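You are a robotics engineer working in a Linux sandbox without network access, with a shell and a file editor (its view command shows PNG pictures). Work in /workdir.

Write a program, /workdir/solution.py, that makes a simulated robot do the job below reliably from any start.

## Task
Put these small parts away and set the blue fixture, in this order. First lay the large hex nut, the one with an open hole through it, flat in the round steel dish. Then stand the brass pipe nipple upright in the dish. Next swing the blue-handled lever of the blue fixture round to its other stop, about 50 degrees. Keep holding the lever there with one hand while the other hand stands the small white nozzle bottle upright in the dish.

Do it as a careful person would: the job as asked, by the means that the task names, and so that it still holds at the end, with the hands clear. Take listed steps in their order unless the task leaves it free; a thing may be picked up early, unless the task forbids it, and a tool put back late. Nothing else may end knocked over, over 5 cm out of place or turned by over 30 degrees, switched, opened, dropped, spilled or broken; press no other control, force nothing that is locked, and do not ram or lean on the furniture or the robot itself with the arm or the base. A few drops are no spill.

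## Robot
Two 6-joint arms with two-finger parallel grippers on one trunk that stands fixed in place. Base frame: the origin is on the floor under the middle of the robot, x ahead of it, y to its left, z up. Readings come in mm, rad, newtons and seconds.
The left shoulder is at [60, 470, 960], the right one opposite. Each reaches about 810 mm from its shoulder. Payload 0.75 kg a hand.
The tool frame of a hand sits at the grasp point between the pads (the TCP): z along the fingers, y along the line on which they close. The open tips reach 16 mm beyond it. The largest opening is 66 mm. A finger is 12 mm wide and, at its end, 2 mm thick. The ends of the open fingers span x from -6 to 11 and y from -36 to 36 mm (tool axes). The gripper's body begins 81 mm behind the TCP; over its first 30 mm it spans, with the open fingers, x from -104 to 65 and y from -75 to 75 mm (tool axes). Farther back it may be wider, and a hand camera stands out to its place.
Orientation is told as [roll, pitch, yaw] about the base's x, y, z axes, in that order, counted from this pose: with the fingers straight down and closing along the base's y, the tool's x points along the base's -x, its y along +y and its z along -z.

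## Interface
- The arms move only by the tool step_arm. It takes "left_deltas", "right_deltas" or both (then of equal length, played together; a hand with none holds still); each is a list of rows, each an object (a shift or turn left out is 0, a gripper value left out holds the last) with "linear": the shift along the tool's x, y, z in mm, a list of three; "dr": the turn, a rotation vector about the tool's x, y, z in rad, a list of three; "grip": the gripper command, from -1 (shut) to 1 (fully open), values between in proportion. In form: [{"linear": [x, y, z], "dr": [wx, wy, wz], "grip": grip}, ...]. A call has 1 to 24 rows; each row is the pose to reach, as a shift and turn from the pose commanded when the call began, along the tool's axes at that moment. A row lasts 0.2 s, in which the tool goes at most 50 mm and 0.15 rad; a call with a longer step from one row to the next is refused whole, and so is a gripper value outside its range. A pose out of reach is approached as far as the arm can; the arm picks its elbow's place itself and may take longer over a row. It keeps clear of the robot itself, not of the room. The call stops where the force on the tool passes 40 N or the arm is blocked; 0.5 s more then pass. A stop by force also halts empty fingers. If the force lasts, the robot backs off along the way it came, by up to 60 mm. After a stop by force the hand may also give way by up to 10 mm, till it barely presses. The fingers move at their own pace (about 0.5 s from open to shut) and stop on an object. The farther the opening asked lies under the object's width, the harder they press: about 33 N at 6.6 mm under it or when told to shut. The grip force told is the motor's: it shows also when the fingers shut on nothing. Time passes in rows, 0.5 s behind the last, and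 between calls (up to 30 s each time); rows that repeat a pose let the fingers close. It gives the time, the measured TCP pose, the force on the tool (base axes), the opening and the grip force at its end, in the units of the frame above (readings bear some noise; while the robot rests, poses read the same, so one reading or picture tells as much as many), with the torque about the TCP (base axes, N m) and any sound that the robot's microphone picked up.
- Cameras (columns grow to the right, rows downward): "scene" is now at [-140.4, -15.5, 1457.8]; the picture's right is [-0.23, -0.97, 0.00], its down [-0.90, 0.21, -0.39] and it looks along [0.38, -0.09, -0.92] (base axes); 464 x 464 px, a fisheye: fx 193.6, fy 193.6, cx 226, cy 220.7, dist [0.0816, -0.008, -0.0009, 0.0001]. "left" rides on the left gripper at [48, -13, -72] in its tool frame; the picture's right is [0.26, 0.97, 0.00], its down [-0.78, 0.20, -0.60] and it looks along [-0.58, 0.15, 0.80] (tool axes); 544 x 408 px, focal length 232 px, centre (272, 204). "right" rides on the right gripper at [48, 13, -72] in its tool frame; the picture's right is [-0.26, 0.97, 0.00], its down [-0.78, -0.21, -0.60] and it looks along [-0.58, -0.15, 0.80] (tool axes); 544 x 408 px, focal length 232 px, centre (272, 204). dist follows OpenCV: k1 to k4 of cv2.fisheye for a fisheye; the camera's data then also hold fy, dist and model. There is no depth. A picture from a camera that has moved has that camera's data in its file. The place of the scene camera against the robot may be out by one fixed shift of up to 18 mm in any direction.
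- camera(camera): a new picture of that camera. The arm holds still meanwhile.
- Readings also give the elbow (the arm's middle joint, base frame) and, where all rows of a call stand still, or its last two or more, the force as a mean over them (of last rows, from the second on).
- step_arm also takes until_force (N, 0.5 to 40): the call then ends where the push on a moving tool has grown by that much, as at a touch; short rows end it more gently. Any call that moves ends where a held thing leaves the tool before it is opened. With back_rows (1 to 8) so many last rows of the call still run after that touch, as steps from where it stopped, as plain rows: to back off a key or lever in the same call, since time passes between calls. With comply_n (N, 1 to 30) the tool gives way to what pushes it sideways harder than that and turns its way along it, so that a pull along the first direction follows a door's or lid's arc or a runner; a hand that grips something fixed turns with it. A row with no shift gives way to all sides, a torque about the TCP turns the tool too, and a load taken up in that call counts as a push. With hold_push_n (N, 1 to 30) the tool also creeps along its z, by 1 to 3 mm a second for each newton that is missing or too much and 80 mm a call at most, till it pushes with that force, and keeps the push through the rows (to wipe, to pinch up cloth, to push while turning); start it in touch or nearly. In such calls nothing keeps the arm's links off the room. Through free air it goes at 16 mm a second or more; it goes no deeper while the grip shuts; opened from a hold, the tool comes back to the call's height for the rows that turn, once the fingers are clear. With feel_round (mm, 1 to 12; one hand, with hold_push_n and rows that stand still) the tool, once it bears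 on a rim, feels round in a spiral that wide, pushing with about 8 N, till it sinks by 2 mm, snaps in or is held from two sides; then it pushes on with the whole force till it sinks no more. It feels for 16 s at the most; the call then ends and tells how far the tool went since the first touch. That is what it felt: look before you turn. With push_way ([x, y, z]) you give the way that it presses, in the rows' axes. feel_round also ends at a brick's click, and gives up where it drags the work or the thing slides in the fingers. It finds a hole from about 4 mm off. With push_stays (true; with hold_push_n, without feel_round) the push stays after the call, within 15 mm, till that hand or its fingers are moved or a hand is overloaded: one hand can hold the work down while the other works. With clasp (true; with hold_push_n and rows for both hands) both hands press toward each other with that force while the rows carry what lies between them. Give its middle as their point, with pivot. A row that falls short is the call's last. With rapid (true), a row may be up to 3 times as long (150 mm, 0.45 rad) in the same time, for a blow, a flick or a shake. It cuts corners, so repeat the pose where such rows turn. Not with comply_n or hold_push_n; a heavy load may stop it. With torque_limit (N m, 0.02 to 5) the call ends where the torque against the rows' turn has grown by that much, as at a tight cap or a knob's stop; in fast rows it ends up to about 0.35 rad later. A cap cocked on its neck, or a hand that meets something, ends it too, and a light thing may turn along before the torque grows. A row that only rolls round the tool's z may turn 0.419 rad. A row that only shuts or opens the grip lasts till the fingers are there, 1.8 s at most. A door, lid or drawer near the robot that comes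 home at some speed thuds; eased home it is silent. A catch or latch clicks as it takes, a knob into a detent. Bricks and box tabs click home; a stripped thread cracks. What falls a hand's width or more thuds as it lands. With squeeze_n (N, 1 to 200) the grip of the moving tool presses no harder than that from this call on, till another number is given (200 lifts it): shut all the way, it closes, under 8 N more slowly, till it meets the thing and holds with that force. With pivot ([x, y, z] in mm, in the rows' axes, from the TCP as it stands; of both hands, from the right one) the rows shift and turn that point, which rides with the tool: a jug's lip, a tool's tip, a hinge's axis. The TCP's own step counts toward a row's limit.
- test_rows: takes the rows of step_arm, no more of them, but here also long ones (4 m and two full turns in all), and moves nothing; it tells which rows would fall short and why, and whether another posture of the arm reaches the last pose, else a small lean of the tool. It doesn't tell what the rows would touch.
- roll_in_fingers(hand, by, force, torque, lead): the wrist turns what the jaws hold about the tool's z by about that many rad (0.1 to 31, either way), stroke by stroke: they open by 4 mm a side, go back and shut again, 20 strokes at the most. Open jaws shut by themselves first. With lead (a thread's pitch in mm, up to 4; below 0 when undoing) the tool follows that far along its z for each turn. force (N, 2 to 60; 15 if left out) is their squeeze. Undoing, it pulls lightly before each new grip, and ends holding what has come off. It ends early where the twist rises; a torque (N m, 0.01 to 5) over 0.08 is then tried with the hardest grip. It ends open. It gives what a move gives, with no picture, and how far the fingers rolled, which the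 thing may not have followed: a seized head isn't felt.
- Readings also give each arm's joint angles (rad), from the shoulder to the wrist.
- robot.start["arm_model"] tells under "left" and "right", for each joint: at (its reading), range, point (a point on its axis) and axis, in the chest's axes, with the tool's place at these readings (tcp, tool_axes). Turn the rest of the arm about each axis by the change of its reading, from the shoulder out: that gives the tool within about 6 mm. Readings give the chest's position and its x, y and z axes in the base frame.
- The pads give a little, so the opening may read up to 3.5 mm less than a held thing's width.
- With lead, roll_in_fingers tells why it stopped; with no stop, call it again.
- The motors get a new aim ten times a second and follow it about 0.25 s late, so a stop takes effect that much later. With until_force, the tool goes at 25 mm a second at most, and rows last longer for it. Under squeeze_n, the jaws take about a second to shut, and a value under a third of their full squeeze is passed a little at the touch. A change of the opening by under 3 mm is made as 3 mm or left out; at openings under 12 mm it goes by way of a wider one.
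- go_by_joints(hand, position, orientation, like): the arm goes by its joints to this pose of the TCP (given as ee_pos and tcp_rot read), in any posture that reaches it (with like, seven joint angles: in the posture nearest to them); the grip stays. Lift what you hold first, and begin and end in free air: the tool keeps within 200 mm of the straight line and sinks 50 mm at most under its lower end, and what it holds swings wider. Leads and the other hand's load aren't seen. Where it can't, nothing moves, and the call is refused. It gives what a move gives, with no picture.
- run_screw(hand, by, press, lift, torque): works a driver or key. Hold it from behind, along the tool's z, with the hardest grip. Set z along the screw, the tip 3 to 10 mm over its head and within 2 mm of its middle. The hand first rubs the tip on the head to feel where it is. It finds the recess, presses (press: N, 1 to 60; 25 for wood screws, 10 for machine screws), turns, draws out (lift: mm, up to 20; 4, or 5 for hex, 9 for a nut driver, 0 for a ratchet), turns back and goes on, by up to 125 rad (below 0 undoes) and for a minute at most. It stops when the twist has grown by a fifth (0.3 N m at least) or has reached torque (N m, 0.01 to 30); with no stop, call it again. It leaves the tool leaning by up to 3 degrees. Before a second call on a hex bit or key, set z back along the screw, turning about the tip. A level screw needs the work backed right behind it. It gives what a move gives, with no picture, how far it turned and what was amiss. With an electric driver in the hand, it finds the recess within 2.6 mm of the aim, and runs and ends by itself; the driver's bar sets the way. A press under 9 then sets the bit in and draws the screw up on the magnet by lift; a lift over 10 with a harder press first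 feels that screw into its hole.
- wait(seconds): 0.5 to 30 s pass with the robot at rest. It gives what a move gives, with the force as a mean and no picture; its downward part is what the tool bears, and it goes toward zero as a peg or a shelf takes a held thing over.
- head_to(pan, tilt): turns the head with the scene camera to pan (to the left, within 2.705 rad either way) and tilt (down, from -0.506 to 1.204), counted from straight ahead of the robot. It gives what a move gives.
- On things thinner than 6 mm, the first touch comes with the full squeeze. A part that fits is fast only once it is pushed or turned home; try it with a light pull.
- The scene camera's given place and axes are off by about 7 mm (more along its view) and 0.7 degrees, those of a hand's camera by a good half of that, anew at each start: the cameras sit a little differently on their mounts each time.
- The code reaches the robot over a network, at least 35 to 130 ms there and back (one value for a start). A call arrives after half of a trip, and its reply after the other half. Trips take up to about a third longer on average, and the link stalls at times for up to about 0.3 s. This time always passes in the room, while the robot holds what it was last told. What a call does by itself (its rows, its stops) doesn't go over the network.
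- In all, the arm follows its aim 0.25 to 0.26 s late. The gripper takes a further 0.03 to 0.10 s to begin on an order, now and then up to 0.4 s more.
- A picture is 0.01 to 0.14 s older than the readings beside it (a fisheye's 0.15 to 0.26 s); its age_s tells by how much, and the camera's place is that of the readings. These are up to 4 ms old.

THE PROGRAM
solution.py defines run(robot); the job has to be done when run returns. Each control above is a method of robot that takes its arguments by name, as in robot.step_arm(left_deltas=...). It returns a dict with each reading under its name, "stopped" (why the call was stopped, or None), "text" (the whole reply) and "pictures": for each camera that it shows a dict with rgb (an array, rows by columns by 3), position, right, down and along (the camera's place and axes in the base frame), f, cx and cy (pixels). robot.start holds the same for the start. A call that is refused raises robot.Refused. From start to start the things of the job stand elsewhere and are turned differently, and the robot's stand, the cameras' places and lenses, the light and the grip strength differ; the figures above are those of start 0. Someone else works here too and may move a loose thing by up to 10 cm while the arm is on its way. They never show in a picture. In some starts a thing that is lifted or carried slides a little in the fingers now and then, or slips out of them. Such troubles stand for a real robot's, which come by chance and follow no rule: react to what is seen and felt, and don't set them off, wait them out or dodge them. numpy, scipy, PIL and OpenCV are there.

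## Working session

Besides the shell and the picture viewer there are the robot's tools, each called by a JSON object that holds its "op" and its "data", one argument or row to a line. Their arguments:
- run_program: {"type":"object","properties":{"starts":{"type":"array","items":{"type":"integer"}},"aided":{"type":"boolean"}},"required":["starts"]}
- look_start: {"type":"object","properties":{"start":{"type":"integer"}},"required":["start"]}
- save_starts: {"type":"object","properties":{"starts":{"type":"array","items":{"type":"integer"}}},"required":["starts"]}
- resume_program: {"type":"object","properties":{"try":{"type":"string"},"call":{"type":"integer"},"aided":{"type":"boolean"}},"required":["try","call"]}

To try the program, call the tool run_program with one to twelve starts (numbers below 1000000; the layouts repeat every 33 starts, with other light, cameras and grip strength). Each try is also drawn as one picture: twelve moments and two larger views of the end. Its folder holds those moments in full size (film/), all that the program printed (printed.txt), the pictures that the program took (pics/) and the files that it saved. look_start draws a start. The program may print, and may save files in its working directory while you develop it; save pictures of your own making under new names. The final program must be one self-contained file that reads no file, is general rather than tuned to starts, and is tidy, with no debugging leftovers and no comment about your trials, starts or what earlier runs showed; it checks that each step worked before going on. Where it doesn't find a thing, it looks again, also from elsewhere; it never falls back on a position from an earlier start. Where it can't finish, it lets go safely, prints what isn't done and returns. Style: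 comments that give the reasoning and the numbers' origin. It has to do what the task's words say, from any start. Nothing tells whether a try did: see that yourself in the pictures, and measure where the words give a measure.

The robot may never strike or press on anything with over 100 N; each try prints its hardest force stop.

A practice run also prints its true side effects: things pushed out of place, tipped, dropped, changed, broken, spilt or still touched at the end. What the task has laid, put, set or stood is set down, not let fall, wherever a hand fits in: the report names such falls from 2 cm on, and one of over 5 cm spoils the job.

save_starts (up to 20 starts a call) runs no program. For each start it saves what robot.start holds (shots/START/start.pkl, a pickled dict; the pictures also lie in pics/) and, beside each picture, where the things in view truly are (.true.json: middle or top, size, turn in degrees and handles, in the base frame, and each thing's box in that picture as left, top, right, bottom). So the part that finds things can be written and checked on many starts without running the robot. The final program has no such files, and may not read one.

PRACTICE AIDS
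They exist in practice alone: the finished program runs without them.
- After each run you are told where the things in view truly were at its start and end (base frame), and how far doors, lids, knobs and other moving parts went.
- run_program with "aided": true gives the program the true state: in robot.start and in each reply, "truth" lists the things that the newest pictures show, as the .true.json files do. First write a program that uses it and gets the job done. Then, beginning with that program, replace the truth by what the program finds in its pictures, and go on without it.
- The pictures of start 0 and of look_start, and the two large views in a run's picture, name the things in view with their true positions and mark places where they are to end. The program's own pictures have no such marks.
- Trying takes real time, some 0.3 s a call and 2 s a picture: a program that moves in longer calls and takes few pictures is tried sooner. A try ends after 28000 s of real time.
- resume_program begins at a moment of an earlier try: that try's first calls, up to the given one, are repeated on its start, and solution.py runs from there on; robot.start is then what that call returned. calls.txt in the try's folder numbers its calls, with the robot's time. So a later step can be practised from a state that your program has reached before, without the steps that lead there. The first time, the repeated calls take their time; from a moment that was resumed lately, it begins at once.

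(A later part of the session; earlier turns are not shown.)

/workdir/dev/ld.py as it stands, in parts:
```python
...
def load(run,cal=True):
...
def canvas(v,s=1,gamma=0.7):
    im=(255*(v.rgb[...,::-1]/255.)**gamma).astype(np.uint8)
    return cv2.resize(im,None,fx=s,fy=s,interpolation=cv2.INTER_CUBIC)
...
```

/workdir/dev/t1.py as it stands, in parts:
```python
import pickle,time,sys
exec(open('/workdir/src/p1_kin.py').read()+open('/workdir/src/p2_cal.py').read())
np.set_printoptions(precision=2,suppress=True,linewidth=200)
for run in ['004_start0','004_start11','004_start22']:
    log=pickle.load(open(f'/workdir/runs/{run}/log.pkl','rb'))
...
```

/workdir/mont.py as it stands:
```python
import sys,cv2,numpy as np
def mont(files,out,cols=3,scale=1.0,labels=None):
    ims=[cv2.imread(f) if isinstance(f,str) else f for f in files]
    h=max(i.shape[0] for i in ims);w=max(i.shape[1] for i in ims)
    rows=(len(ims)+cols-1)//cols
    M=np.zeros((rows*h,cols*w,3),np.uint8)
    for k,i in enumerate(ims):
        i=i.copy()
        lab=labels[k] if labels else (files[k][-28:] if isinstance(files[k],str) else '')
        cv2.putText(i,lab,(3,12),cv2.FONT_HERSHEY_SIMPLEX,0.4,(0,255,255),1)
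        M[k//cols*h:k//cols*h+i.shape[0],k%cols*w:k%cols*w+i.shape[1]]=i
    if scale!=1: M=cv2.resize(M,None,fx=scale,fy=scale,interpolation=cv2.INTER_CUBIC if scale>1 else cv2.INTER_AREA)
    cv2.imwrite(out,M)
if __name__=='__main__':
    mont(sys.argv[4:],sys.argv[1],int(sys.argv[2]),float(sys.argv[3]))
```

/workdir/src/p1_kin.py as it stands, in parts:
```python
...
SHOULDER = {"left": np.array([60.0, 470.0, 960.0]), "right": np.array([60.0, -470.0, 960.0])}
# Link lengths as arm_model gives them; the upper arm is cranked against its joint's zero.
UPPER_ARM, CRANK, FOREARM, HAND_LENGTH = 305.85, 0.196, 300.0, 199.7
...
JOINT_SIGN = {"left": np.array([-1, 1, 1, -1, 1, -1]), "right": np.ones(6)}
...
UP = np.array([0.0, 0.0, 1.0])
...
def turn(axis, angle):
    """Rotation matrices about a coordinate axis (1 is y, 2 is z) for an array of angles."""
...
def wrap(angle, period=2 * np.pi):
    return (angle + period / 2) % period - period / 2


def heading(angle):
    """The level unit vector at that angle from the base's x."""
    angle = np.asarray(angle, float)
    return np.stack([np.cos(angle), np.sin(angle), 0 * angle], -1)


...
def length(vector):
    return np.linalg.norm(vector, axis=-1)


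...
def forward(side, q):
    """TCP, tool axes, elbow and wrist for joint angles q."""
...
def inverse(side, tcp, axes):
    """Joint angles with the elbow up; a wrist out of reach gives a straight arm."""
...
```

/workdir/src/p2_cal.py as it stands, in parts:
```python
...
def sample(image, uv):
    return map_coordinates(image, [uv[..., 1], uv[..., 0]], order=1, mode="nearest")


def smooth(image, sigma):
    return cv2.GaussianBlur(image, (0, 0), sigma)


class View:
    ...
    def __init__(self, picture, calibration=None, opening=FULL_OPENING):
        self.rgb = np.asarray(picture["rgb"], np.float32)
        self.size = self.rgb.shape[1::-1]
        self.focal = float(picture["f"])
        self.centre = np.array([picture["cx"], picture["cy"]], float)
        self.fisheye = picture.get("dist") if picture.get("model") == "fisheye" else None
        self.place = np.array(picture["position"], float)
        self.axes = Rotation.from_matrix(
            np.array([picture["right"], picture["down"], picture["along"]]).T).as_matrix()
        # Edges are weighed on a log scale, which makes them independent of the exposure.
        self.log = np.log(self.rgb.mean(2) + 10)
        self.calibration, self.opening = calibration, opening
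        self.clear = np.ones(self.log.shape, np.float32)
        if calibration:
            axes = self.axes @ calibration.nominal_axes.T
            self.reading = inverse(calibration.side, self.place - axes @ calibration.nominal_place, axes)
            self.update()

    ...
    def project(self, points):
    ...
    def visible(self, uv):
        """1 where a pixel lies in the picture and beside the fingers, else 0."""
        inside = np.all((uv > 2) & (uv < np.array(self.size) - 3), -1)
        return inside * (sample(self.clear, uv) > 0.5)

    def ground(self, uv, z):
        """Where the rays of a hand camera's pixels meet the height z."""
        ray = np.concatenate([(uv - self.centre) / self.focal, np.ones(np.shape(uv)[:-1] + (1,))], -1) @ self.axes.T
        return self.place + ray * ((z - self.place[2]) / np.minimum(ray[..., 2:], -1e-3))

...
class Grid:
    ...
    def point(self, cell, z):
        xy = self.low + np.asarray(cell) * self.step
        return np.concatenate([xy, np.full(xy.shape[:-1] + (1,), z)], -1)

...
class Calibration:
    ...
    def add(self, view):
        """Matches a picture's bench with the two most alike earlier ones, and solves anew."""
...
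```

View /workdir/v/a.png

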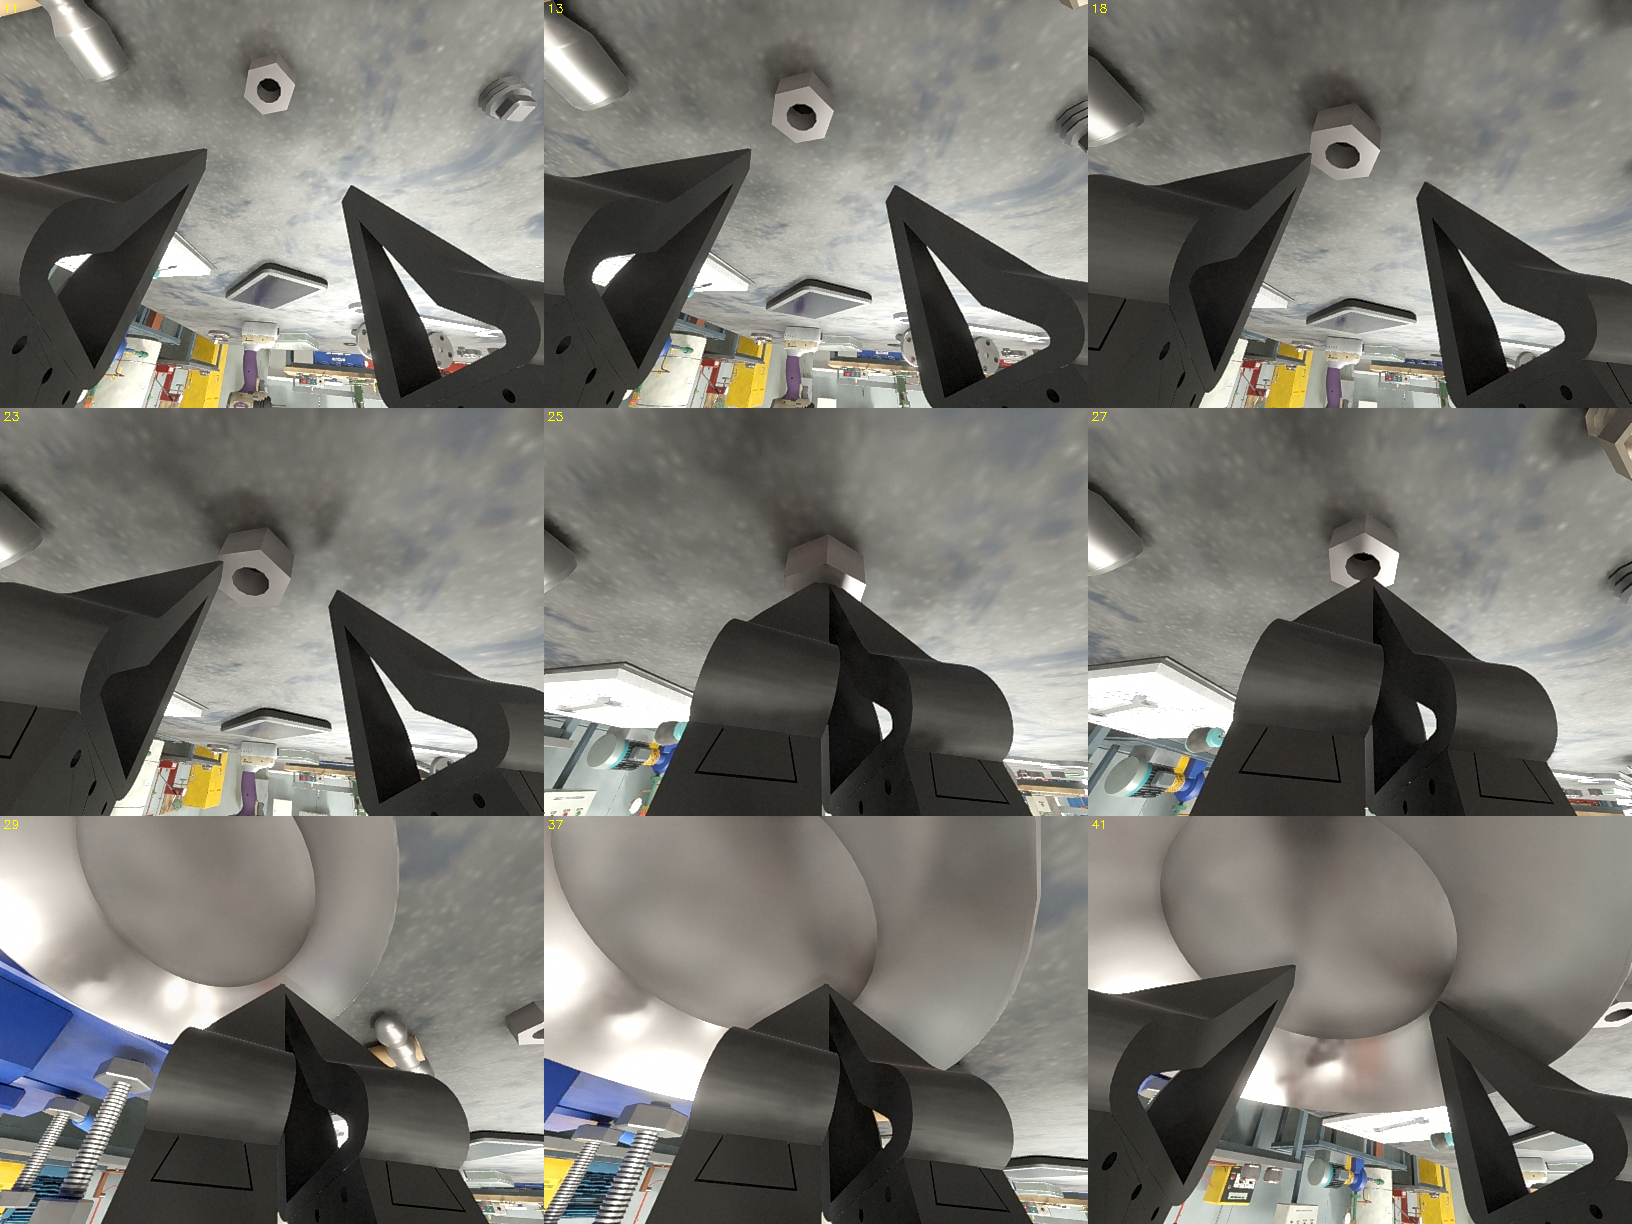

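```bash
cd /workdir; cat > dev/b4.py <<'E'
exec(open('/workdir/dev/ld.py').read())
log=pickle.load(open(f'/workdir/runs/{sys.argv[1]}/log.pkl','rb')); h=sys.argv[2]; a,b=int(sys.argv[3]),int(sys.argv[4])
rd=lambda r:np.array(r[h+'_joint angles'])[[0,1,3,4,5,6]]*JOINT_SIGN[h]
q=rd(log[0][2]); p,ax,_,_=forward(h,q); qc=q.copy()
np.set_printoptions(formatter={'float':lambda x:'%6.1f'%x})
for i,(n,k,r) in enumerate(log):
    if n!='step_arm' or h+'_deltas' not in k: continue
    row=k[h+'_deltas'][-1]
    p=p+ax@row['linear']; ax=ax@Rotation.from_rotvec(row['dr']).as_matrix()
    qn=rd(r); qc2=inverse(h,p,ax)
    if a<=i<b: print('%3d'%i,'dcmd',(qc2-qc)*1e3,'dq',(qn-q)*1e3,'trail',(qc2-qn)*1e3)
    q=qn;qc=qc2
    if r['stopped']: p,ax,_,_=forward(h,q); qc=q.copy()
E
python3 dev/b4.py 006_start0 left 0 48;  python3 dev/b4.py 006_start0 right 60 120
```

```text
  2 dcmd [ 717.2 -963.4 1195.4  -18.9 -355.4 1216.6] dq [ 735.0 -958.0 1196.0  -31.0 -356.0 1231.0] trail [ -17.8   -5.4   -0.6   12.1    0.6  -14.4]
  4 dcmd [-378.0  204.3 -102.7   95.4 -228.7 -384.8] dq [-384.0  182.0  -88.0   94.0 -227.0 -386.0] trail [ -11.8   16.9  -15.3   13.6   -1.1  -13.2]
  6 dcmd [  47.1  106.8   95.1  294.5 -416.7 -362.8] dq [  46.0  101.0   82.0  288.0 -424.0 -363.0] trail [ -10.8   22.7   -2.1   20.0    6.2  -13.0]
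  8 dcmd [ 203.8 -213.1  306.2  289.6 -299.4 -238.2] dq [ 200.0 -180.0  301.0  290.0 -298.0 -245.0] trail [  -7.0  -10.4    3.1   19.6    4.7   -6.2]
 10 dcmd [ 156.1 1184.5 -1601.7 -615.0  820.4  912.5] dq [ 156.0 1166.0 -1587.0 -611.0  825.0  905.0] trail [  -6.9    8.1  -11.6   15.6    0.1    1.3]
 12 dcmd [   0.1  -92.3  241.3   17.8 -217.1    1.5] dq [   0.0  -45.0  225.0   14.0 -211.0    7.0] trail [  -6.8  -39.2    4.6   19.4   -6.0   -4.2]
 14 dcmd [   0.0    0.0    0.0    0.0    0.0    0.0] dq [   0.0    0.0    2.0    0.0   -2.0    0.0] trail [  -6.8  -39.2    2.6   19.4   -4.0   -4.2]
 15 dcmd [   0.1   44.5  101.1  -21.0 -105.6  -14.8] dq [  -4.0   -2.0   98.0  -14.0 -106.0  -13.0] trail [  -2.7    7.3    5.7   12.4   -3.5   -6.0]
 16 dcmd [   4.1    4.9    1.1   17.0   12.4   22.2] dq [   2.0    3.0    5.0    7.0    3.0   18.0] trail [  -0.6    9.2    1.8   22.4    5.9   -1.7]
 17 dcmd [   2.1    1.9  -19.9  -14.0   -0.6  -19.8] dq [   2.0    4.0  -11.0   -4.0    6.0  -11.0] trail [  -0.5    7.1   -7.2   12.5   -0.6  -10.5]
 19 dcmd [   0.1   14.6   76.7    1.0  -87.1   17.5] dq [   1.0   -7.0   58.0   -8.0  -86.0    9.0] trail [  -1.4   28.7   11.6   21.5   -1.7   -2.0]
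 20 dcmd [  -0.9   21.6    2.7   12.0   18.9  -15.5] dq [  -1.0    0.0    0.0    7.0    4.0  -24.0] trail [  -1.3   50.3   14.3   26.5   13.2    6.5]
 21 dcmd [   0.1   21.6    2.7    2.0    4.9   32.5] dq [  -2.0    0.0    0.0   -4.0    3.0   21.0] trail [   0.8   71.8   17.0   32.6   15.2   18.0]
 22 dcmd [   2.1   21.6    2.7    6.0    1.9   -0.5] dq [   0.0    2.0   -3.0    4.0    4.0    1.0] trail [   2.9   91.4   22.8   34.6   13.1   16.5]
 24 dcmd [   0.0    0.0    0.0    0.0    0.0    0.0] dq [  -5.0   15.0    1.0    8.0   -2.0   23.0] trail [   7.9   76.4   21.8   26.6   15.1   -6.5]
 26 dcmd [   2.1  -48.5 -163.1   -7.8  177.4  -17.6] dq [  10.0   26.0 -131.0    4.0  192.0  -17.0] trail [   0.1    1.9  -10.3   14.8    0.5   -7.1]
 28 dcmd [-482.9 -486.9  726.0    7.8 -309.6  -28.9] dq [-476.0 -460.0  713.0   12.0 -309.0  -28.0] trail [  -6.9  -24.9    2.6   10.6   -0.0   -8.0]
 30 dcmd [  -0.9   59.4   78.1  -30.7 -124.1   15.4] dq [  -6.0   17.0   76.0  -28.0 -119.0   10.0] trail [  -1.8   17.5    4.7    7.9   -5.2   -2.6]
 31 dcmd [  11.1   13.6   11.2   20.8  -22.6  -18.0] dq [   9.0   16.0   13.0   12.0  -26.0   -9.0] trail [   0.3   15.1    2.9   16.7   -1.7  -11.7]
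 32 dcmd [  -9.9    0.4    1.1  -15.3   -2.3   15.2] dq [  -7.0    2.0    1.0   -1.0    0.0    2.0] trail [  -2.7   13.5    3.0    2.4   -4.1    1.5]
 33 dcmd [   6.0    1.3    2.9   -0.1   -5.8    0.2] dq [  -2.0    0.0    2.0    0.0   -9.0    2.0] trail [   5.3   14.8    3.9    2.3   -0.8   -0.3]
 34 dcmd [  -0.0    4.5    2.8   -0.1   -5.8   -0.4] dq [   2.0    1.0    5.0    0.0   -7.0    0.0] trail [   3.3   18.2    1.7    2.1    0.4   -0.6]
 35 dcmd [   0.0    2.9    2.8   -0.1   -5.8   -0.2] dq [   0.0    4.0    2.0    0.0   -7.0    0.0] trail [   3.3   17.1    2.5    2.0    1.7   -0.8]
 36 dcmd [  -0.0    2.9    2.8   -0.2   -5.7    0.1] dq [   0.0    0.0    2.0    0.0   -1.0    0.0] trail [   3.3   20.1    3.3    1.8   -3.1   -0.7]
 38 dcmd [   0.0    0.0    0.0    0.0    0.0    0.0] dq [   0.0    0.0    0.0   -4.0   -4.0    0.0] trail [   3.3   20.1    3.3    5.8    0.9   -0.7]
 39 dcmd [   0.0 -115.8 -130.9   16.0  205.0  -17.2] dq [   2.0  -68.0 -119.0   14.0  206.0  -12.0] trail [   1.3  -27.7   -8.6    7.8   -0.1   -6.0]
 40 dcmd [   0.0    0.0    0.0    0.0    0.0    0.0] dq [   2.0   -2.0    0.0    0.0    2.0    1.0] trail [  -0.7  -25.7   -8.6    7.8   -2.1   -7.0]
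 42 dcmd [ 275.8 -380.7  238.9  113.2  165.3 -408.2] dq [ 279.0 -389.0  236.0  107.0  155.0 -403.0] trail [  -3.9  -17.4   -5.7   14.0    8.2  -12.2]
 43 dcmd [ 353.7  644.6 -791.6 -118.0  306.2  434.6] dq [ 352.0  619.0 -780.0 -121.0  311.0  424.0] trail [  -2.2    8.1  -17.3   17.0    3.4   -1.6]
 45 dcmd [   1.7  -43.8  176.2   26.6 -177.4    0.9] dq [   4.0   -1.0  164.0   23.0 -175.0    4.0] trail [  -4.6  -34.7   -5.1   20.6    1.1   -4.7]
 47 dcmd [   0.0    0.0    0.0    0.0    0.0    0.0] dq [   0.0   -2.0    0.0    2.0    0.0    0.0] trail [  -4.6  -32.7   -5.1   18.6    1.1   -4.7]
 77 dcmd [-516.5   -1.0   88.4  -18.8 -192.3 -619.8] dq [-520.0  -14.0  104.0  -10.0 -192.0 -623.0] trail [   3.5   13.0  -15.6   -8.8   -0.3    3.2]
 79 dcmd [   6.7  388.2 -493.9  160.5   73.1 -1062.7] dq [   9.0  398.0 -506.0  158.0   73.0 -1056.0] trail [   1.2    3.2   -3.5   -6.2   -0.2   -3.5]
 81 dcmd [  31.9  125.5  -73.5  -15.5 -141.4  220.1] dq [  26.0  124.0  -75.0   -7.0 -132.0  208.0] trail [   7.1    4.8   -2.0  -14.7   -9.5    8.6]
 83 dcmd [ -66.4 -166.5  136.3 -128.2   46.3  245.9] dq [ -63.0 -134.0  134.0 -132.0   36.0  242.0] trail [   3.6  -27.7    0.3  -11.0    0.7   12.6]
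 85 dcmd [-205.0   31.1   42.4 -101.5   24.2 1355.4] dq [-203.0    0.0   53.0 -105.0   19.0 1362.0] trail [   1.6    3.4  -10.2   -7.4    5.9    6.0]
 87 dcmd [  -2.0    0.2  288.6  -23.4 -280.1   26.3] dq [  -1.0    0.0  269.0  -14.0 -270.0   28.0] trail [   0.5    3.6    9.4  -16.8   -4.2    4.3]
 89 dcmd [   0.0    0.0    0.0    0.0    0.0    0.0] dq [   0.0    2.0    1.0    0.0    0.0    0.0] trail [   0.5    1.6    8.4  -16.8   -4.2    4.3]
 90 dcmd [  -1.0   58.7  147.5   -6.1 -200.9   25.8] dq [   0.0   52.0  154.0   -3.0 -204.0   19.0] trail [  -0.5    8.2    1.8  -19.9   -1.1   11.1]
 91 dcmd [  -1.0  -42.4  -23.5   -3.1   13.1    6.8] dq [  -2.0   -4.0   -7.0   -4.0    3.0    3.0] trail [   0.4  -30.1  -14.7  -19.0    8.9   14.8]
 93 dcmd [   0.0    0.0    0.0    0.0    0.0    0.0] dq [  -4.0   -1.0   -4.0    2.0    9.0   -1.0] trail [   4.4  -29.1  -10.7  -21.0   -0.1   15.8]
 94 dcmd [  26.9   80.6  -69.2   29.7   10.0 -170.2] dq [  18.0   42.0  -68.0   21.0   14.0 -152.0] trail [  13.3    9.5  -11.9  -12.3   -4.1   -2.4]
 96 dcmd [  23.8   36.3  -62.3   19.0   10.6 -159.1] dq [  26.0   36.0  -62.0   14.0   14.0 -155.0] trail [  11.1    9.8  -12.2   -7.3   -7.5   -6.5]
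 98 dcmd [  26.2   30.9  -53.7   20.6   10.3 -156.5] dq [  26.0   32.0  -55.0   19.0   12.0 -152.0] trail [  11.3    8.6  -10.9   -5.6   -9.1  -11.0]
100 dcmd [  28.0   24.3  -42.6   21.8    9.0 -154.3] dq [  28.0   24.0  -43.0   21.0   11.0 -152.0] trail [  11.3    8.9  -10.5   -4.8  -11.2  -13.2]
102 dcmd [  17.4   11.0  -19.3   13.5   -5.7  -91.7] dq [  16.0   11.0  -19.0   17.0    3.0  -96.0] trail [  12.7    8.9  -10.8   -8.3  -19.9   -8.9]
104 dcmd [  11.8    5.7  -10.0    9.1    2.3  -60.9] dq [  12.0    7.0  -11.0    9.0    4.0  -61.0] trail [  12.5    7.6   -9.9   -8.2  -21.6   -8.8]
106 dcmd [   8.9    3.4   -6.0    6.9    1.4  -45.5] dq [   0.0    6.0  -14.0    0.0   13.0  -23.0] trail [  21.4    5.0   -1.8   -1.3  -33.2  -31.3]
108 dcmd [  27.9   18.1    0.2   18.6  -36.1  -85.6] dq [   2.0   -3.0    9.0   -3.0  -13.0  -33.0] trail [  25.9   21.1   -8.8   21.6  -23.1  -52.6]
110 dcmd [   0.0    0.0    0.0    0.0    0.0    0.0] dq [  17.0    9.0   -4.0    7.0  -18.0  -37.0] trail [   8.9   12.1   -4.8   14.6   -5.1  -15.6]
113 dcmd [ -24.3  -38.6 -267.9  -23.9  318.5   95.2] dq [ -10.0  -46.0 -249.0   -9.0  299.0   77.0] trail [  -5.5   19.5  -23.7   -0.3   14.4    2.6]
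114 dcmd [   0.0    0.0    0.0    0.0    0.0    0.0] dq [  -2.0    0.0   -5.0    2.0    3.0    2.0] trail [  -3.5   19.5  -18.7   -2.3   11.4    0.6]
```

```bash
cd /workdir; cat > dev/b5.py <<'E'
exec(open('/workdir/dev/ld.py').read())
ims=[]
for run in ('004_start0','004_start11','004_start22'):
    C,V,T=load(run,False)
    for key in ('nipple','bottle','nut'):
        L=[]
        for v in V['left']:
            t=[t for n,t in v.truth.items() if key in n]
            if not t: continue
            c=np.array(t[0]['centre']); uv=v.project(c)
            if v.visible(uv) and (uv>25).all(): L.append((length(c-v.place),v,uv))
        L.sort(key=lambda a:a[0])
        for d,v,uv in L[:1]+L[2:3]:
            h=int(231/d*(55 if key=='bottle' else 38))
            im=cv2.getRectSubPix(canvas(v),(2*h,2*h),tuple(uv))
            im=cv2.resize(im,(270,270),interpolation=cv2.INTER_CUBIC); cv2.putText(im,'%s %d d%d'%(run[9:],V['left'].index(v),d),(3,262),0,0.4,(0,255,0)); ims.append(im)
mont(ims,'v/a.png',6)
print(pickle.load(open('shots/0/start.pkl','rb'))['arm_model'])
E
python3 dev/b5.py
```

```text
Traceback (most recent call last):
  File "/workdir/dev/b5.py", line 11, in <module>
    if v.visible(uv) and (uv>25).all(): L.append((length(c-v.place),v,uv))
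       ~~~~~~~~~^^^^
  File "<string>", line 157, in visible
  File "<string>", line 107, in sample
RuntimeError: input and output rank must be > 0
```

View /workdir/v/a.png

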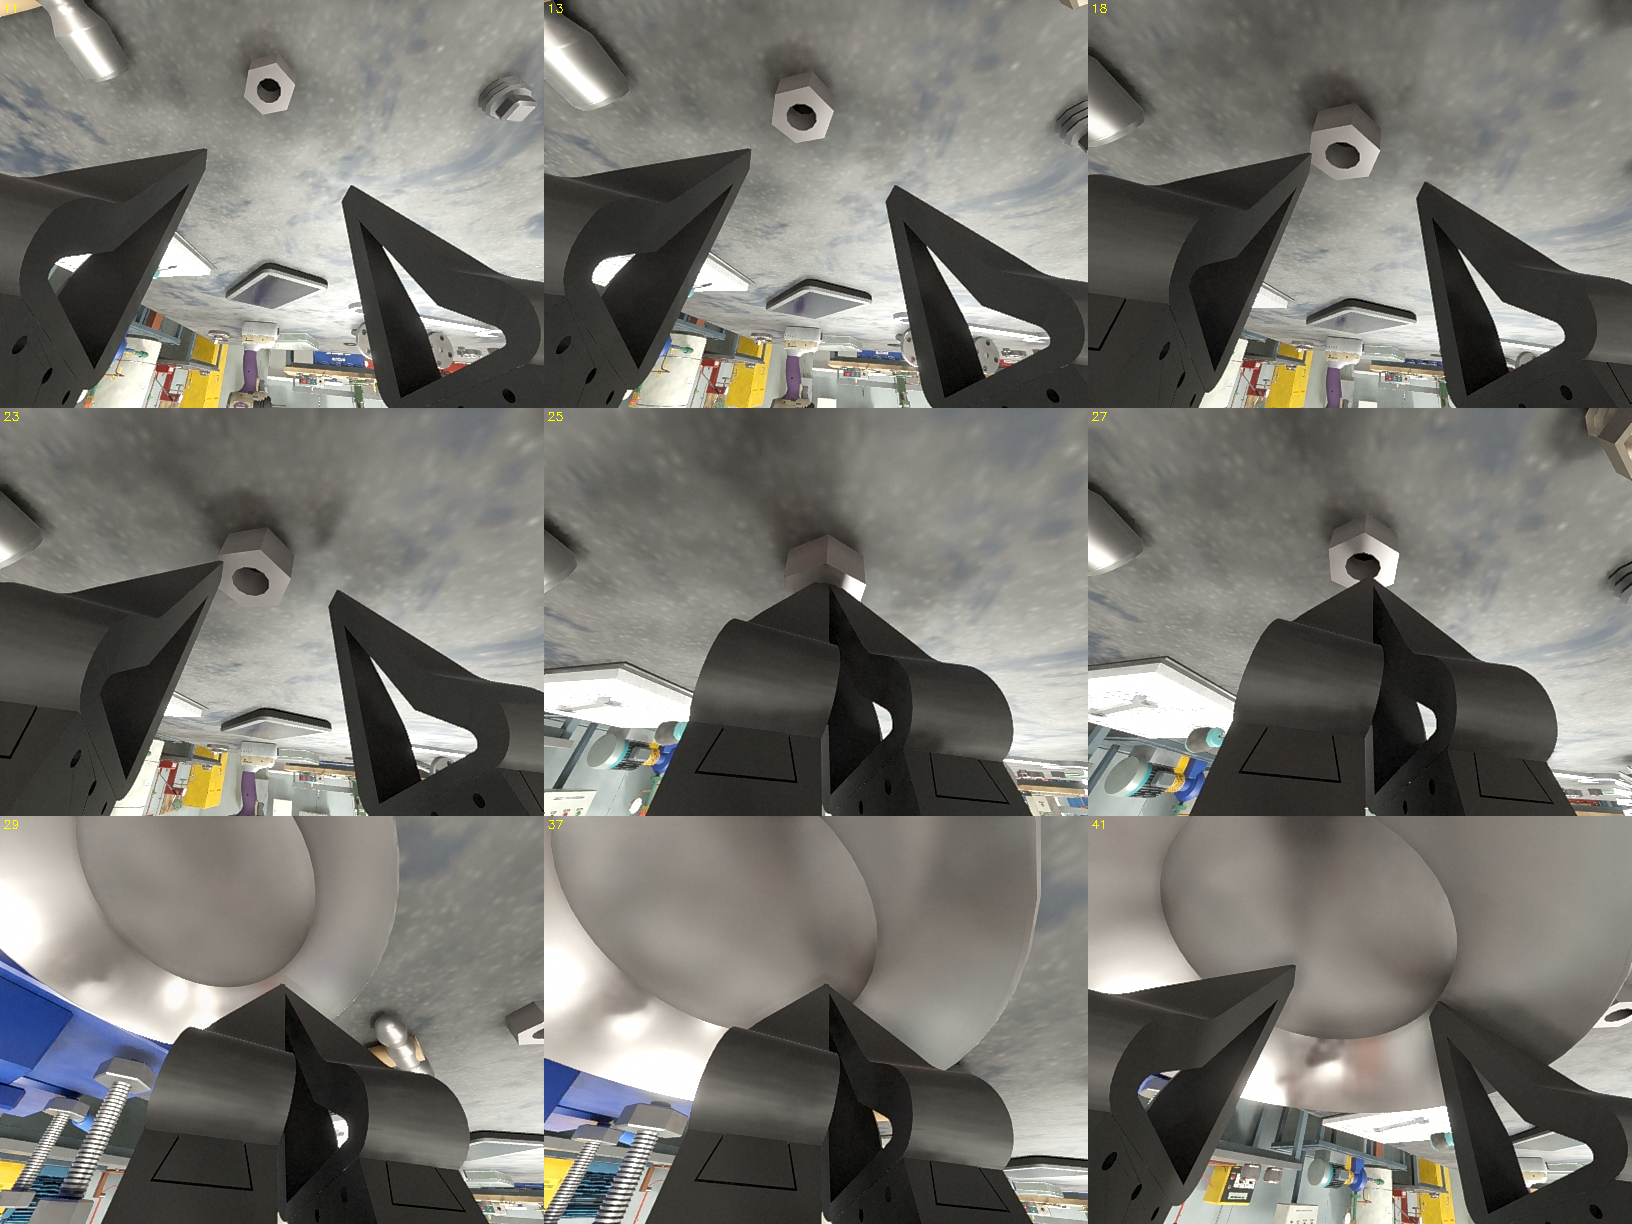

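```bash
cd /workdir; sed -i 's/if v.visible(uv) and/if v.visible(uv[None])[0] and/' dev/b5.py; python3 dev/b5.py | cut -c1-1500
```

```text
{'left': {'at': [1.06535, 0.4496, 0.0, 0.72553, 0.00227, 1.97833, 1.06343], 'range': [[-3.05433, 3.05433], [-1.81514, 1.22173], [0.0, 0.0], [0.03491, 3.10669], [-3.05433, 3.05433], [-1.8326, 2.19911], [-3.05433, 3.05433]], 'point': [[60.0, 470.0, -48.1], [60.0, 470.0, 0.0], [60.0, 470.0, 0.0], [149.1, 309.0, 244.3], [238.5, 147.5, 321.4], [283.1, 66.8, 359.9], [282.3, 67.8, 255.2]], 'axis': [[0.0, 0.0, -1.0], [0.875, 0.4842, 0.0], [0.0, 0.0, 0.0], [0.875, 0.4842, 0.0], [-0.4468, 0.8074, -0.3853], [0.8754, 0.4834, -0.002], [0.0076, -0.0095, 0.9999]], 'slides': [False, False, False, False, False, False, False], 'tcp': [281.7, 68.7, 160.2], 'tool_axes': [[-1.0, 0.0021, 0.0068], [0.0021, 1.0, 0.0095], [-0.0068, 0.0095, -0.9999]]}, 'right': {'at': [0.86464, 0.07261, 0.0, 1.27793, 0.00035, 1.8024, 0.86272], 'range': [[-3.05433, 3.05433], [-1.81514, 1.22173], [0.0, 0.0], [0.03491, 3.10669], [-3.05433, 3.05433], [-1.8326, 2.19911], [-3.05433, 3.05433]], 'point': [[60.0, -470.0, -48.0], [60.0, -470.0, 0.0], [60.0, -470.0, 0.0], [112.7, -408.3, 294.9], [239.3, -259.8, 338.6], [302.7, -185.5, 360.4], [301.8, -186.4, 255.7]], 'axis': [[0.0, 0.0, 1.0], [-0.7608, 0.649, 0.0], [0.0, 0.0, 0.0], [-0.7608, 0.649, 0.0], [0.6333, 0.7424, 0.2184], [-0.7609, 0.6489, 0.0004], [-0.0078, -0.0085, -0.9999]], 'slides': [False, False, False, False, False, False, False], 'tcp': [301.2, -187.2, 160.7], 'tool_axes': [[-1.0, -0.0012, 0.007], [-0.0013, 1.0, -0.0085], [-0.007, -0.0085, -0.9999]]}}
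```

View /workdir/v/a.png

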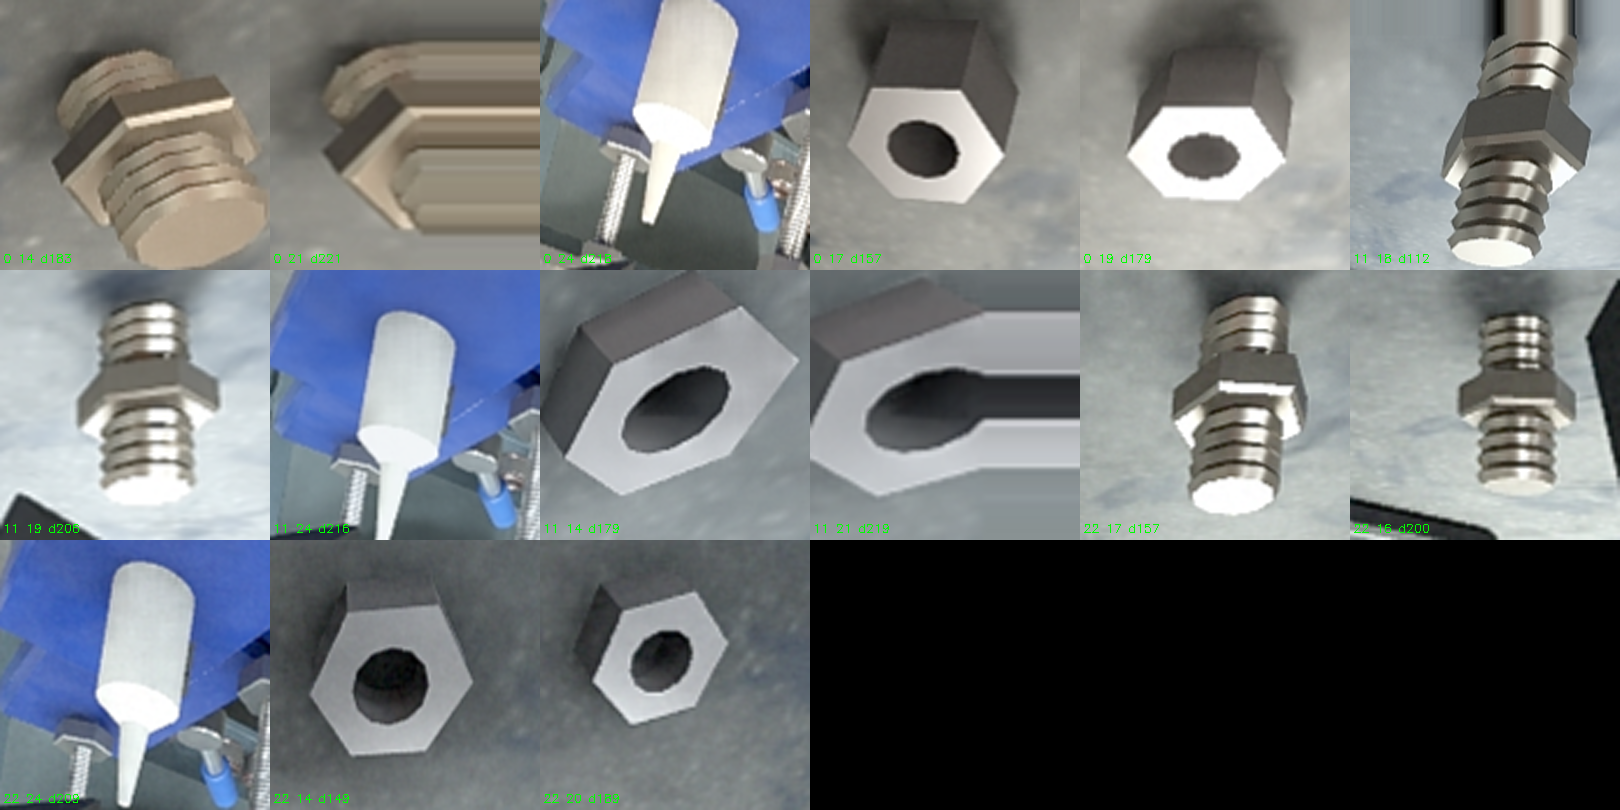

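```bash
cd /workdir; cat > src/p3_find.py <<'E'
# --------------------------------------------------------------------------------------
# Finding things. All that matters here is round or hexagonal about one axis, so one matcher
# serves: it lays a thing's outline over the picture and asks whether edges run along it.
# A thing's place is (x, y, z of its middle, azimuth and lean of its axis, spin about it).
# --------------------------------------------------------------------------------------

SIXTH = np.pi / 3


def body_axes(place):
    return turn(2, place[..., 3]) @ turn(1, place[..., 4]) @ turn(2, place[..., 5])


def unit(vector):
    return vector / (length(vector)[..., None] + 1e-9)


class Shape:
    """A body given by its section: (radius, height) corners, counter-clockwise. The corners
    listed in `flats` belong to a hexagon, and their radius is that of its flats. `tint` rates
    colours, and `marks` are (radius, height, weight) of rings where that rating is taken."""

    def __init__(self, name, section, flats=(), tint=None, marks=()):
        self.name, self.tint, self.hexagonal = name, tint, len(flats) > 0
        section = np.array(section, float)
        self.radius, self.height = section[:, 0].max(), section[:, 1].max()
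        self.size = 2 * self.radius
        self.section = section - [0, self.height / 2]
        self.marks = np.array(marks, float).reshape(-1, 3) - [0, self.height / 2, 0]
        angles = np.arange(36) * np.pi / 18
        radii = np.outer(section[:, 0], np.ones(36))
        radii[list(flats)] /= np.cos(wrap(angles, SIXTH))
        corners = radii[..., None] * heading(angles) + self.section[:, 1, None, None] * UP
        around, along = np.roll(corners, -1, 1) - corners, np.roll(corners, -1, 0) - corners
        normals = unit(np.cross(around + np.roll(around, -1, 0), along))
        # Pieces of edge: middle, extent, and the normals of the two faces that meet there.
        pieces = [(corners + around / 2, around, normals, np.roll(normals, 1, 0))]
        pieces += [(corners + along * (k + 0.5) / 8, along / 8, normals, np.roll(normals, 1, 1)) for k in range(8)]
        self.middles, self.extents, self.faces, self.other_faces = (
            np.concatenate([piece[n].reshape(-1, 3) for piece in pieces]) for n in range(4))
        self.solid = np.zeros((int(2 * self.height) + 8, int(self.size) + 8), np.uint8)  # two cells a mm
        cv2.fillPoly(self.solid, [np.round(2 * section).astype(np.int32) + [0, 2]], 1)

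    def outline(self, place, eye, count):
        """Evenly spread points and directions (body frame) of the edges that show from eye."""
        sight = unit((eye - place[:3]) @ body_axes(place) - self.middles)
        facing, other = np.sum(self.faces * sight, 1), np.sum(self.other_faces * sight, 1)
        sharp = np.sum(self.faces * self.other_faces, 1) < 0.8
        # A fold between two visible faces shows less surely than the rim against the background.
        weight = np.where(facing * other < 0, 1.0, 0.7 * (sharp & (facing > 0)))
        chosen = np.flatnonzero(weight)
        ray = self.middles[chosen, None] + sight[chosen, None] * np.arange(2.5, self.size + self.height, 1.2)[:, None]
        rows = np.clip(2 * ray[..., 2] + self.height + 2.5, 0, self.solid.shape[0] - 1).astype(int)
        columns = np.clip(2 * length(ray[..., :2]) + 1.5, 0, self.solid.shape[1] - 1).astype(int)
        chosen = chosen[~self.solid[rows, columns].any(1)]
        total = np.cumsum(weight[chosen] * length(np.cross(self.extents[chosen], sight[chosen])))
        chosen = chosen[np.searchsorted(total, (np.arange(count) + 0.5) / count * total[-1])]
        return self.middles[chosen], unit(self.extents[chosen])

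    def resting(self, xy, floor, azimuth=None, spin=0.0):
        """Its place upright on a floor, or lying there if an azimuth is given."""
        if azimuth is None:
            return np.r_[xy[:2], floor + self.height / 2, 0, 0, spin]
        return np.r_[xy[:2], floor + self.radius, azimuth, np.pi / 2, 0]


def edge_field(view, scale):
    """Per pixel a complex number: twice the angle of the gradient, and how plain the edge is (0 to 1)."""
    if scale not in view.fields:
        image = smooth(np.log(view.rgb + 10), 0.7 * scale)
        gradient = (cv2.Sobel(image, -1, 1, 0) + 1j * cv2.Sobel(image, -1, 0, 1)) * (scale / 8)
        squared = (gradient ** 2).mean(2)
        real, imaginary, power = (smooth(a, 0.6 * scale) for a in (squared.real, squared.imag, (np.abs(gradient) ** 2).mean(2)))
        # The bench's speckles have gradients of about 0.01 a pixel; three times that counts half.
        view.fields[scale] = ((real + 1j * imaginary) / (power + 0.03 ** 2) * view.clear).astype(np.complex64)
    return view.fields[scale]


def agreement(view, outline, places, scale):
    """For each place, how well the picture's edges follow the outline (up to 1), and what share of it is in view."""
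    points, directions = outline
    axes = np.swapaxes(body_axes(places), -1, -2)
    points = places[:, None, :3] + points @ axes
    uv = view.project(points)
    tangent = (view.project(points + directions @ axes) - uv) @ [1, 1j]
    seen = view.visible(uv)
    match = -(sample(edge_field(view, scale), uv) * np.conj(tangent) / (tangent + 1e-9)).real
    return (match * seen).sum(1) / np.maximum(seen.sum(1), 0.4 * seen.shape[1]), seen.mean(1)


def blur_for(shape, view, point):
    """The blur (1, 2 or 4 pixels) at which the thing is some 25 blurs wide."""
    pixels = min(shape.size, 70) * view.focal / length(point[:3] - view.place)
    return int(2 ** np.clip(np.round(np.log2(pixels / 25)), 0, 2))


def refine(shape, views, place, spread):
    """The place nearby that fits the views best, and its agreement; spread is how far each number may be off."""
    random = np.random.default_rng(0)
    start, spread = place, np.array(spread, float)
    for stage, shrink in enumerate((1, 0.6, 0.35, 0.2, 0.12, 0.07, 0.04)):
        if stage % 3 == 0:
            outlines = [shape.outline(place, view.place, 90) for view in views]
        places = place + shrink * spread * np.r_[np.zeros((1, 6)), random.normal(size=(100, 6))]
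        fit = np.mean([agreement(view, outline, places, max(blur_for(shape, view, place) >> stage // 3, 1))[0]
                       for view, outline in zip(views, outlines)], 0)
        rating = fit - 0.01 * np.sum(((places - start) / (spread + 1e-9)) ** 2, 1)
        place = places[np.argsort(-rating)[:4]].mean(0)
    return place, np.mean([agreement(view, shape.outline(place, view.place, 150), place[None], 1)[0][0] for view in views])


def scan(shape, view, rests, allowed):
    """Rough places that fit a picture, best first. `rests` are the ways in which the thing may
    rest (x and y are left open), and `allowed` tells for points whether it may be there."""
    found = []
    for rest in rests:
        for corner in itertools.product(range(0, view.size[0], 48), range(0, view.size[1], 48)):
            # Within a tile the thing looks much the same, so one outline is slid over it.
            middle = view.ground(np.add(corner, 24.0), rest[2])
            blur = blur_for(shape, view, middle)
            uv = np.add(corner, np.mgrid[0:48:2 * blur, 0:48:2 * blur].reshape(2, -1).T)
            centres = view.ground(uv, rest[2])
            keep = (allowed(centres) & (length(centres - view.place) < 17 * shape.size)  # 14 pixels wide at least
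                    & (view.visible(uv) > 0))
            if not keep.any():
                continue
            centres = centres[keep]
            place = np.r_[centres.mean(0), rest[3:]]
            points, directions = (a @ body_axes(place).T for a in shape.outline(place, view.place, 48))
            tangent = (view.project(place[:3] + points + directions) - view.project(place[:3] + points)) @ [1, 1j]
            columns, rows = np.moveaxis(np.round(view.project(centres[:, None] + points)).astype(int), -1, 0)
            field = np.pad(edge_field(view, blur), 1)[(rows + 1).clip(0, view.size[1] + 1), (columns + 1).clip(0, view.size[0] + 1)]
            fit = -(field @ (np.conj(tangent) / (tangent + 1e-9))).real / 48
            found.append((fit.max(), np.r_[centres[fit.argmax()], rest[3:]]))
    found.sort(key=lambda entry: -entry[0])
    distinct = []
    for _, place in found:
        if all(length(place[:2] - other[:2]) > shape.radius for other in distinct):
            distinct.append(place)
    return distinct


NUT = Shape("nut", [(7, 0), (15, 0), (15, 17), (7, 17)], flats=(1, 2))
NIPPLE = Shape("nipple", [(0, 0), (10.3, 0), (10.3, 18), (13.5, 18), (13.5, 28), (10.3, 28), (10.3, 46), (0, 46)], flats=(3, 4))
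BOTTLE = Shape("bottle", [(0, 0), (14, 0), (14, 47), (5, 52), (2.3, 75), (0, 75)])
DISH = Shape("dish", [(0, 0), (54, 0), (83, 42), (81, 42), (52, 4), (0, 4)])
PLUG = Shape("plug", [(0, 0), (12.5, 0), (12.5, 17), (7, 17), (7, 28), (0, 28)])
LEVER = Shape("lever", [(0, 0), (6, 0), (6, 60), (14, 60), (14, 130), (0, 130)])
E
python3 - <<'E'
import re
s=open('/workdir/src/p2_cal.py').read()
s=s.replace("        self.calibration, self.opening = calibration, opening\n","        self.calibration, self.opening, self.fields = calibration, opening, {}\n")
open('/workdir/src/p2_cal.py','w').write(s)
E
cat >> dev/ld.py <<'E'
def draw(im,v,shape,place,col=(0,255,0),n=150):
    s=im.shape[1]/v.size[0]
    p,d=shape.outline(place,v.place,n); u=(v.project(place[:3]+p@body_axes(place).T)+.5)*s-.5
    for x,y in u:
        if abs(x)<1e4 and abs(y)<1e4: cv2.circle(im,(int(x*8),int(y*8)),6,col,-1,cv2.LINE_AA,3)
def crop(v,shape,place,size=270,txt='',zoom=0.75):
    uv=v.project(place[:3]); h=max(231/((place[:3]-v.place)@v.axes[:,2])*max(shape.size*1.2,shape.height)*zoom,8); s=size/(2*h)
    M=np.array([[s,0,size/2-s*uv[0]],[0,s,size/2-s*uv[1]]])
    im=cv2.warpAffine(canvas(v),M,(size,size),flags=cv2.INTER_CUBIC)
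    p,d=shape.outline(place,v.place,150); u=(v.project(place[:3]+p@body_axes(place).T)-uv)*s+size/2
    for x,y in u:
        if abs(x)<1e4 and abs(y)<1e4: cv2.circle(im,(int(x*8),int(y*8)),7,(0,255,0),-1,cv2.LINE_AA,3)
    cv2.putText(im,txt,(3,size-6),0,0.4,(0,255,255)); return im
def tr(v,key):
    t=[t for n,t in v.truth.items() if key in n]
    return t[0] if t else None
_cache={}
def cload(run):
    f=f'/workdir/dev/cache_{run}.pkl'
    if os.path.exists(f): return pickle.load(open(f,'rb'))
    r=load(run); pickle.dump(r,open(f,'wb')); return r
E
cat > dev/b6.py <<'E'
exec(open('/workdir/dev/ld.py').read())
ims=[]
for run in ('004_start0','004_start11','004_start22'):
    C,V,T=cload(run); b=C['left'].bench
    for shape,floor in ((NIPPLE,0),(BOTTLE,85),(NUT,0),(DISH,0)):
        L=[]
        for v in V['left']:
            t=tr(v,shape.name)
            if not t: continue
            c=np.array(t['centre']); uv=v.project(c)
            if v.visible(uv[None])[0] and (uv>25).all() and uv[0]<500: L.append((length(c-v.place),v,c))
        L.sort(key=lambda a:a[0])
        for d,v,c in L[:1]:
            t0=time.time()
            cand=scan(shape,v,[shape.resting(c,b+floor,spin=s) for s in ((0,.35,.7) if shape.hexagonal else (0,))],lambda p:length(p[:,:2]-c[:2])<100)
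            t1=time.time()
            p,f=refine(shape,[v],cand[0],[3,3,2,0,0,.2]); t2=time.time()
            print(run,shape.name,int(d),p[:3]-c,'%.2f'%f,'%.2f %.2f'%(t1-t0,t2-t1),b)
            ims.append(crop(v,shape,p,400,'%s %.2f'%(run,f)))
mont(ims,'v/a.png',4)
E
python3 dev/b6.py
```

```text
004_start0 nipple 216 [  3.3 -11.4  -1.6] 0.62 0.27 0.02 879.5192250838422
004_start0 bottle 217 [-12.4   1.1  -0.6] 0.58 0.09 0.02 879.5192250838422
004_start0 nut 158 [ -1.2 -15.    0.8] 0.72 0.21 0.02 879.5192250838422
004_start0 dish 176 [  2.7 -14.6  -1.6] 0.23 0.09 0.06 879.5192250838422
004_start11 nipple 111 [-0.4 13.4 -2. ] 0.54 0.26 0.02 878.657689656831
004_start11 bottle 217 [ 9.8 -0.2 -4.1] 0.67 0.10 0.02 878.657689656831
004_start11 nut 174 [-4.3  8.6  1.3] 0.69 0.22 0.02 878.657689656831
004_start11 dish 167 [ 3.   8.5 -0. ] 0.50 0.09 0.06 878.657689656831
004_start22 nipple 154 [ 3.9 17.7  0.9] 0.66 0.30 0.02 881.7167327480961
004_start22 bottle 210 [13.5  6.4  2. ] 0.67 0.09 0.02 881.7167327480961
004_start22 nut 147 [ 1.4 13.8  3. ] 0.63 0.20 0.02 881.7167327480961
004_start22 dish 165 [2.2 8.6 4.2] 0.57 0.12 0.05 881.7167327480961
```

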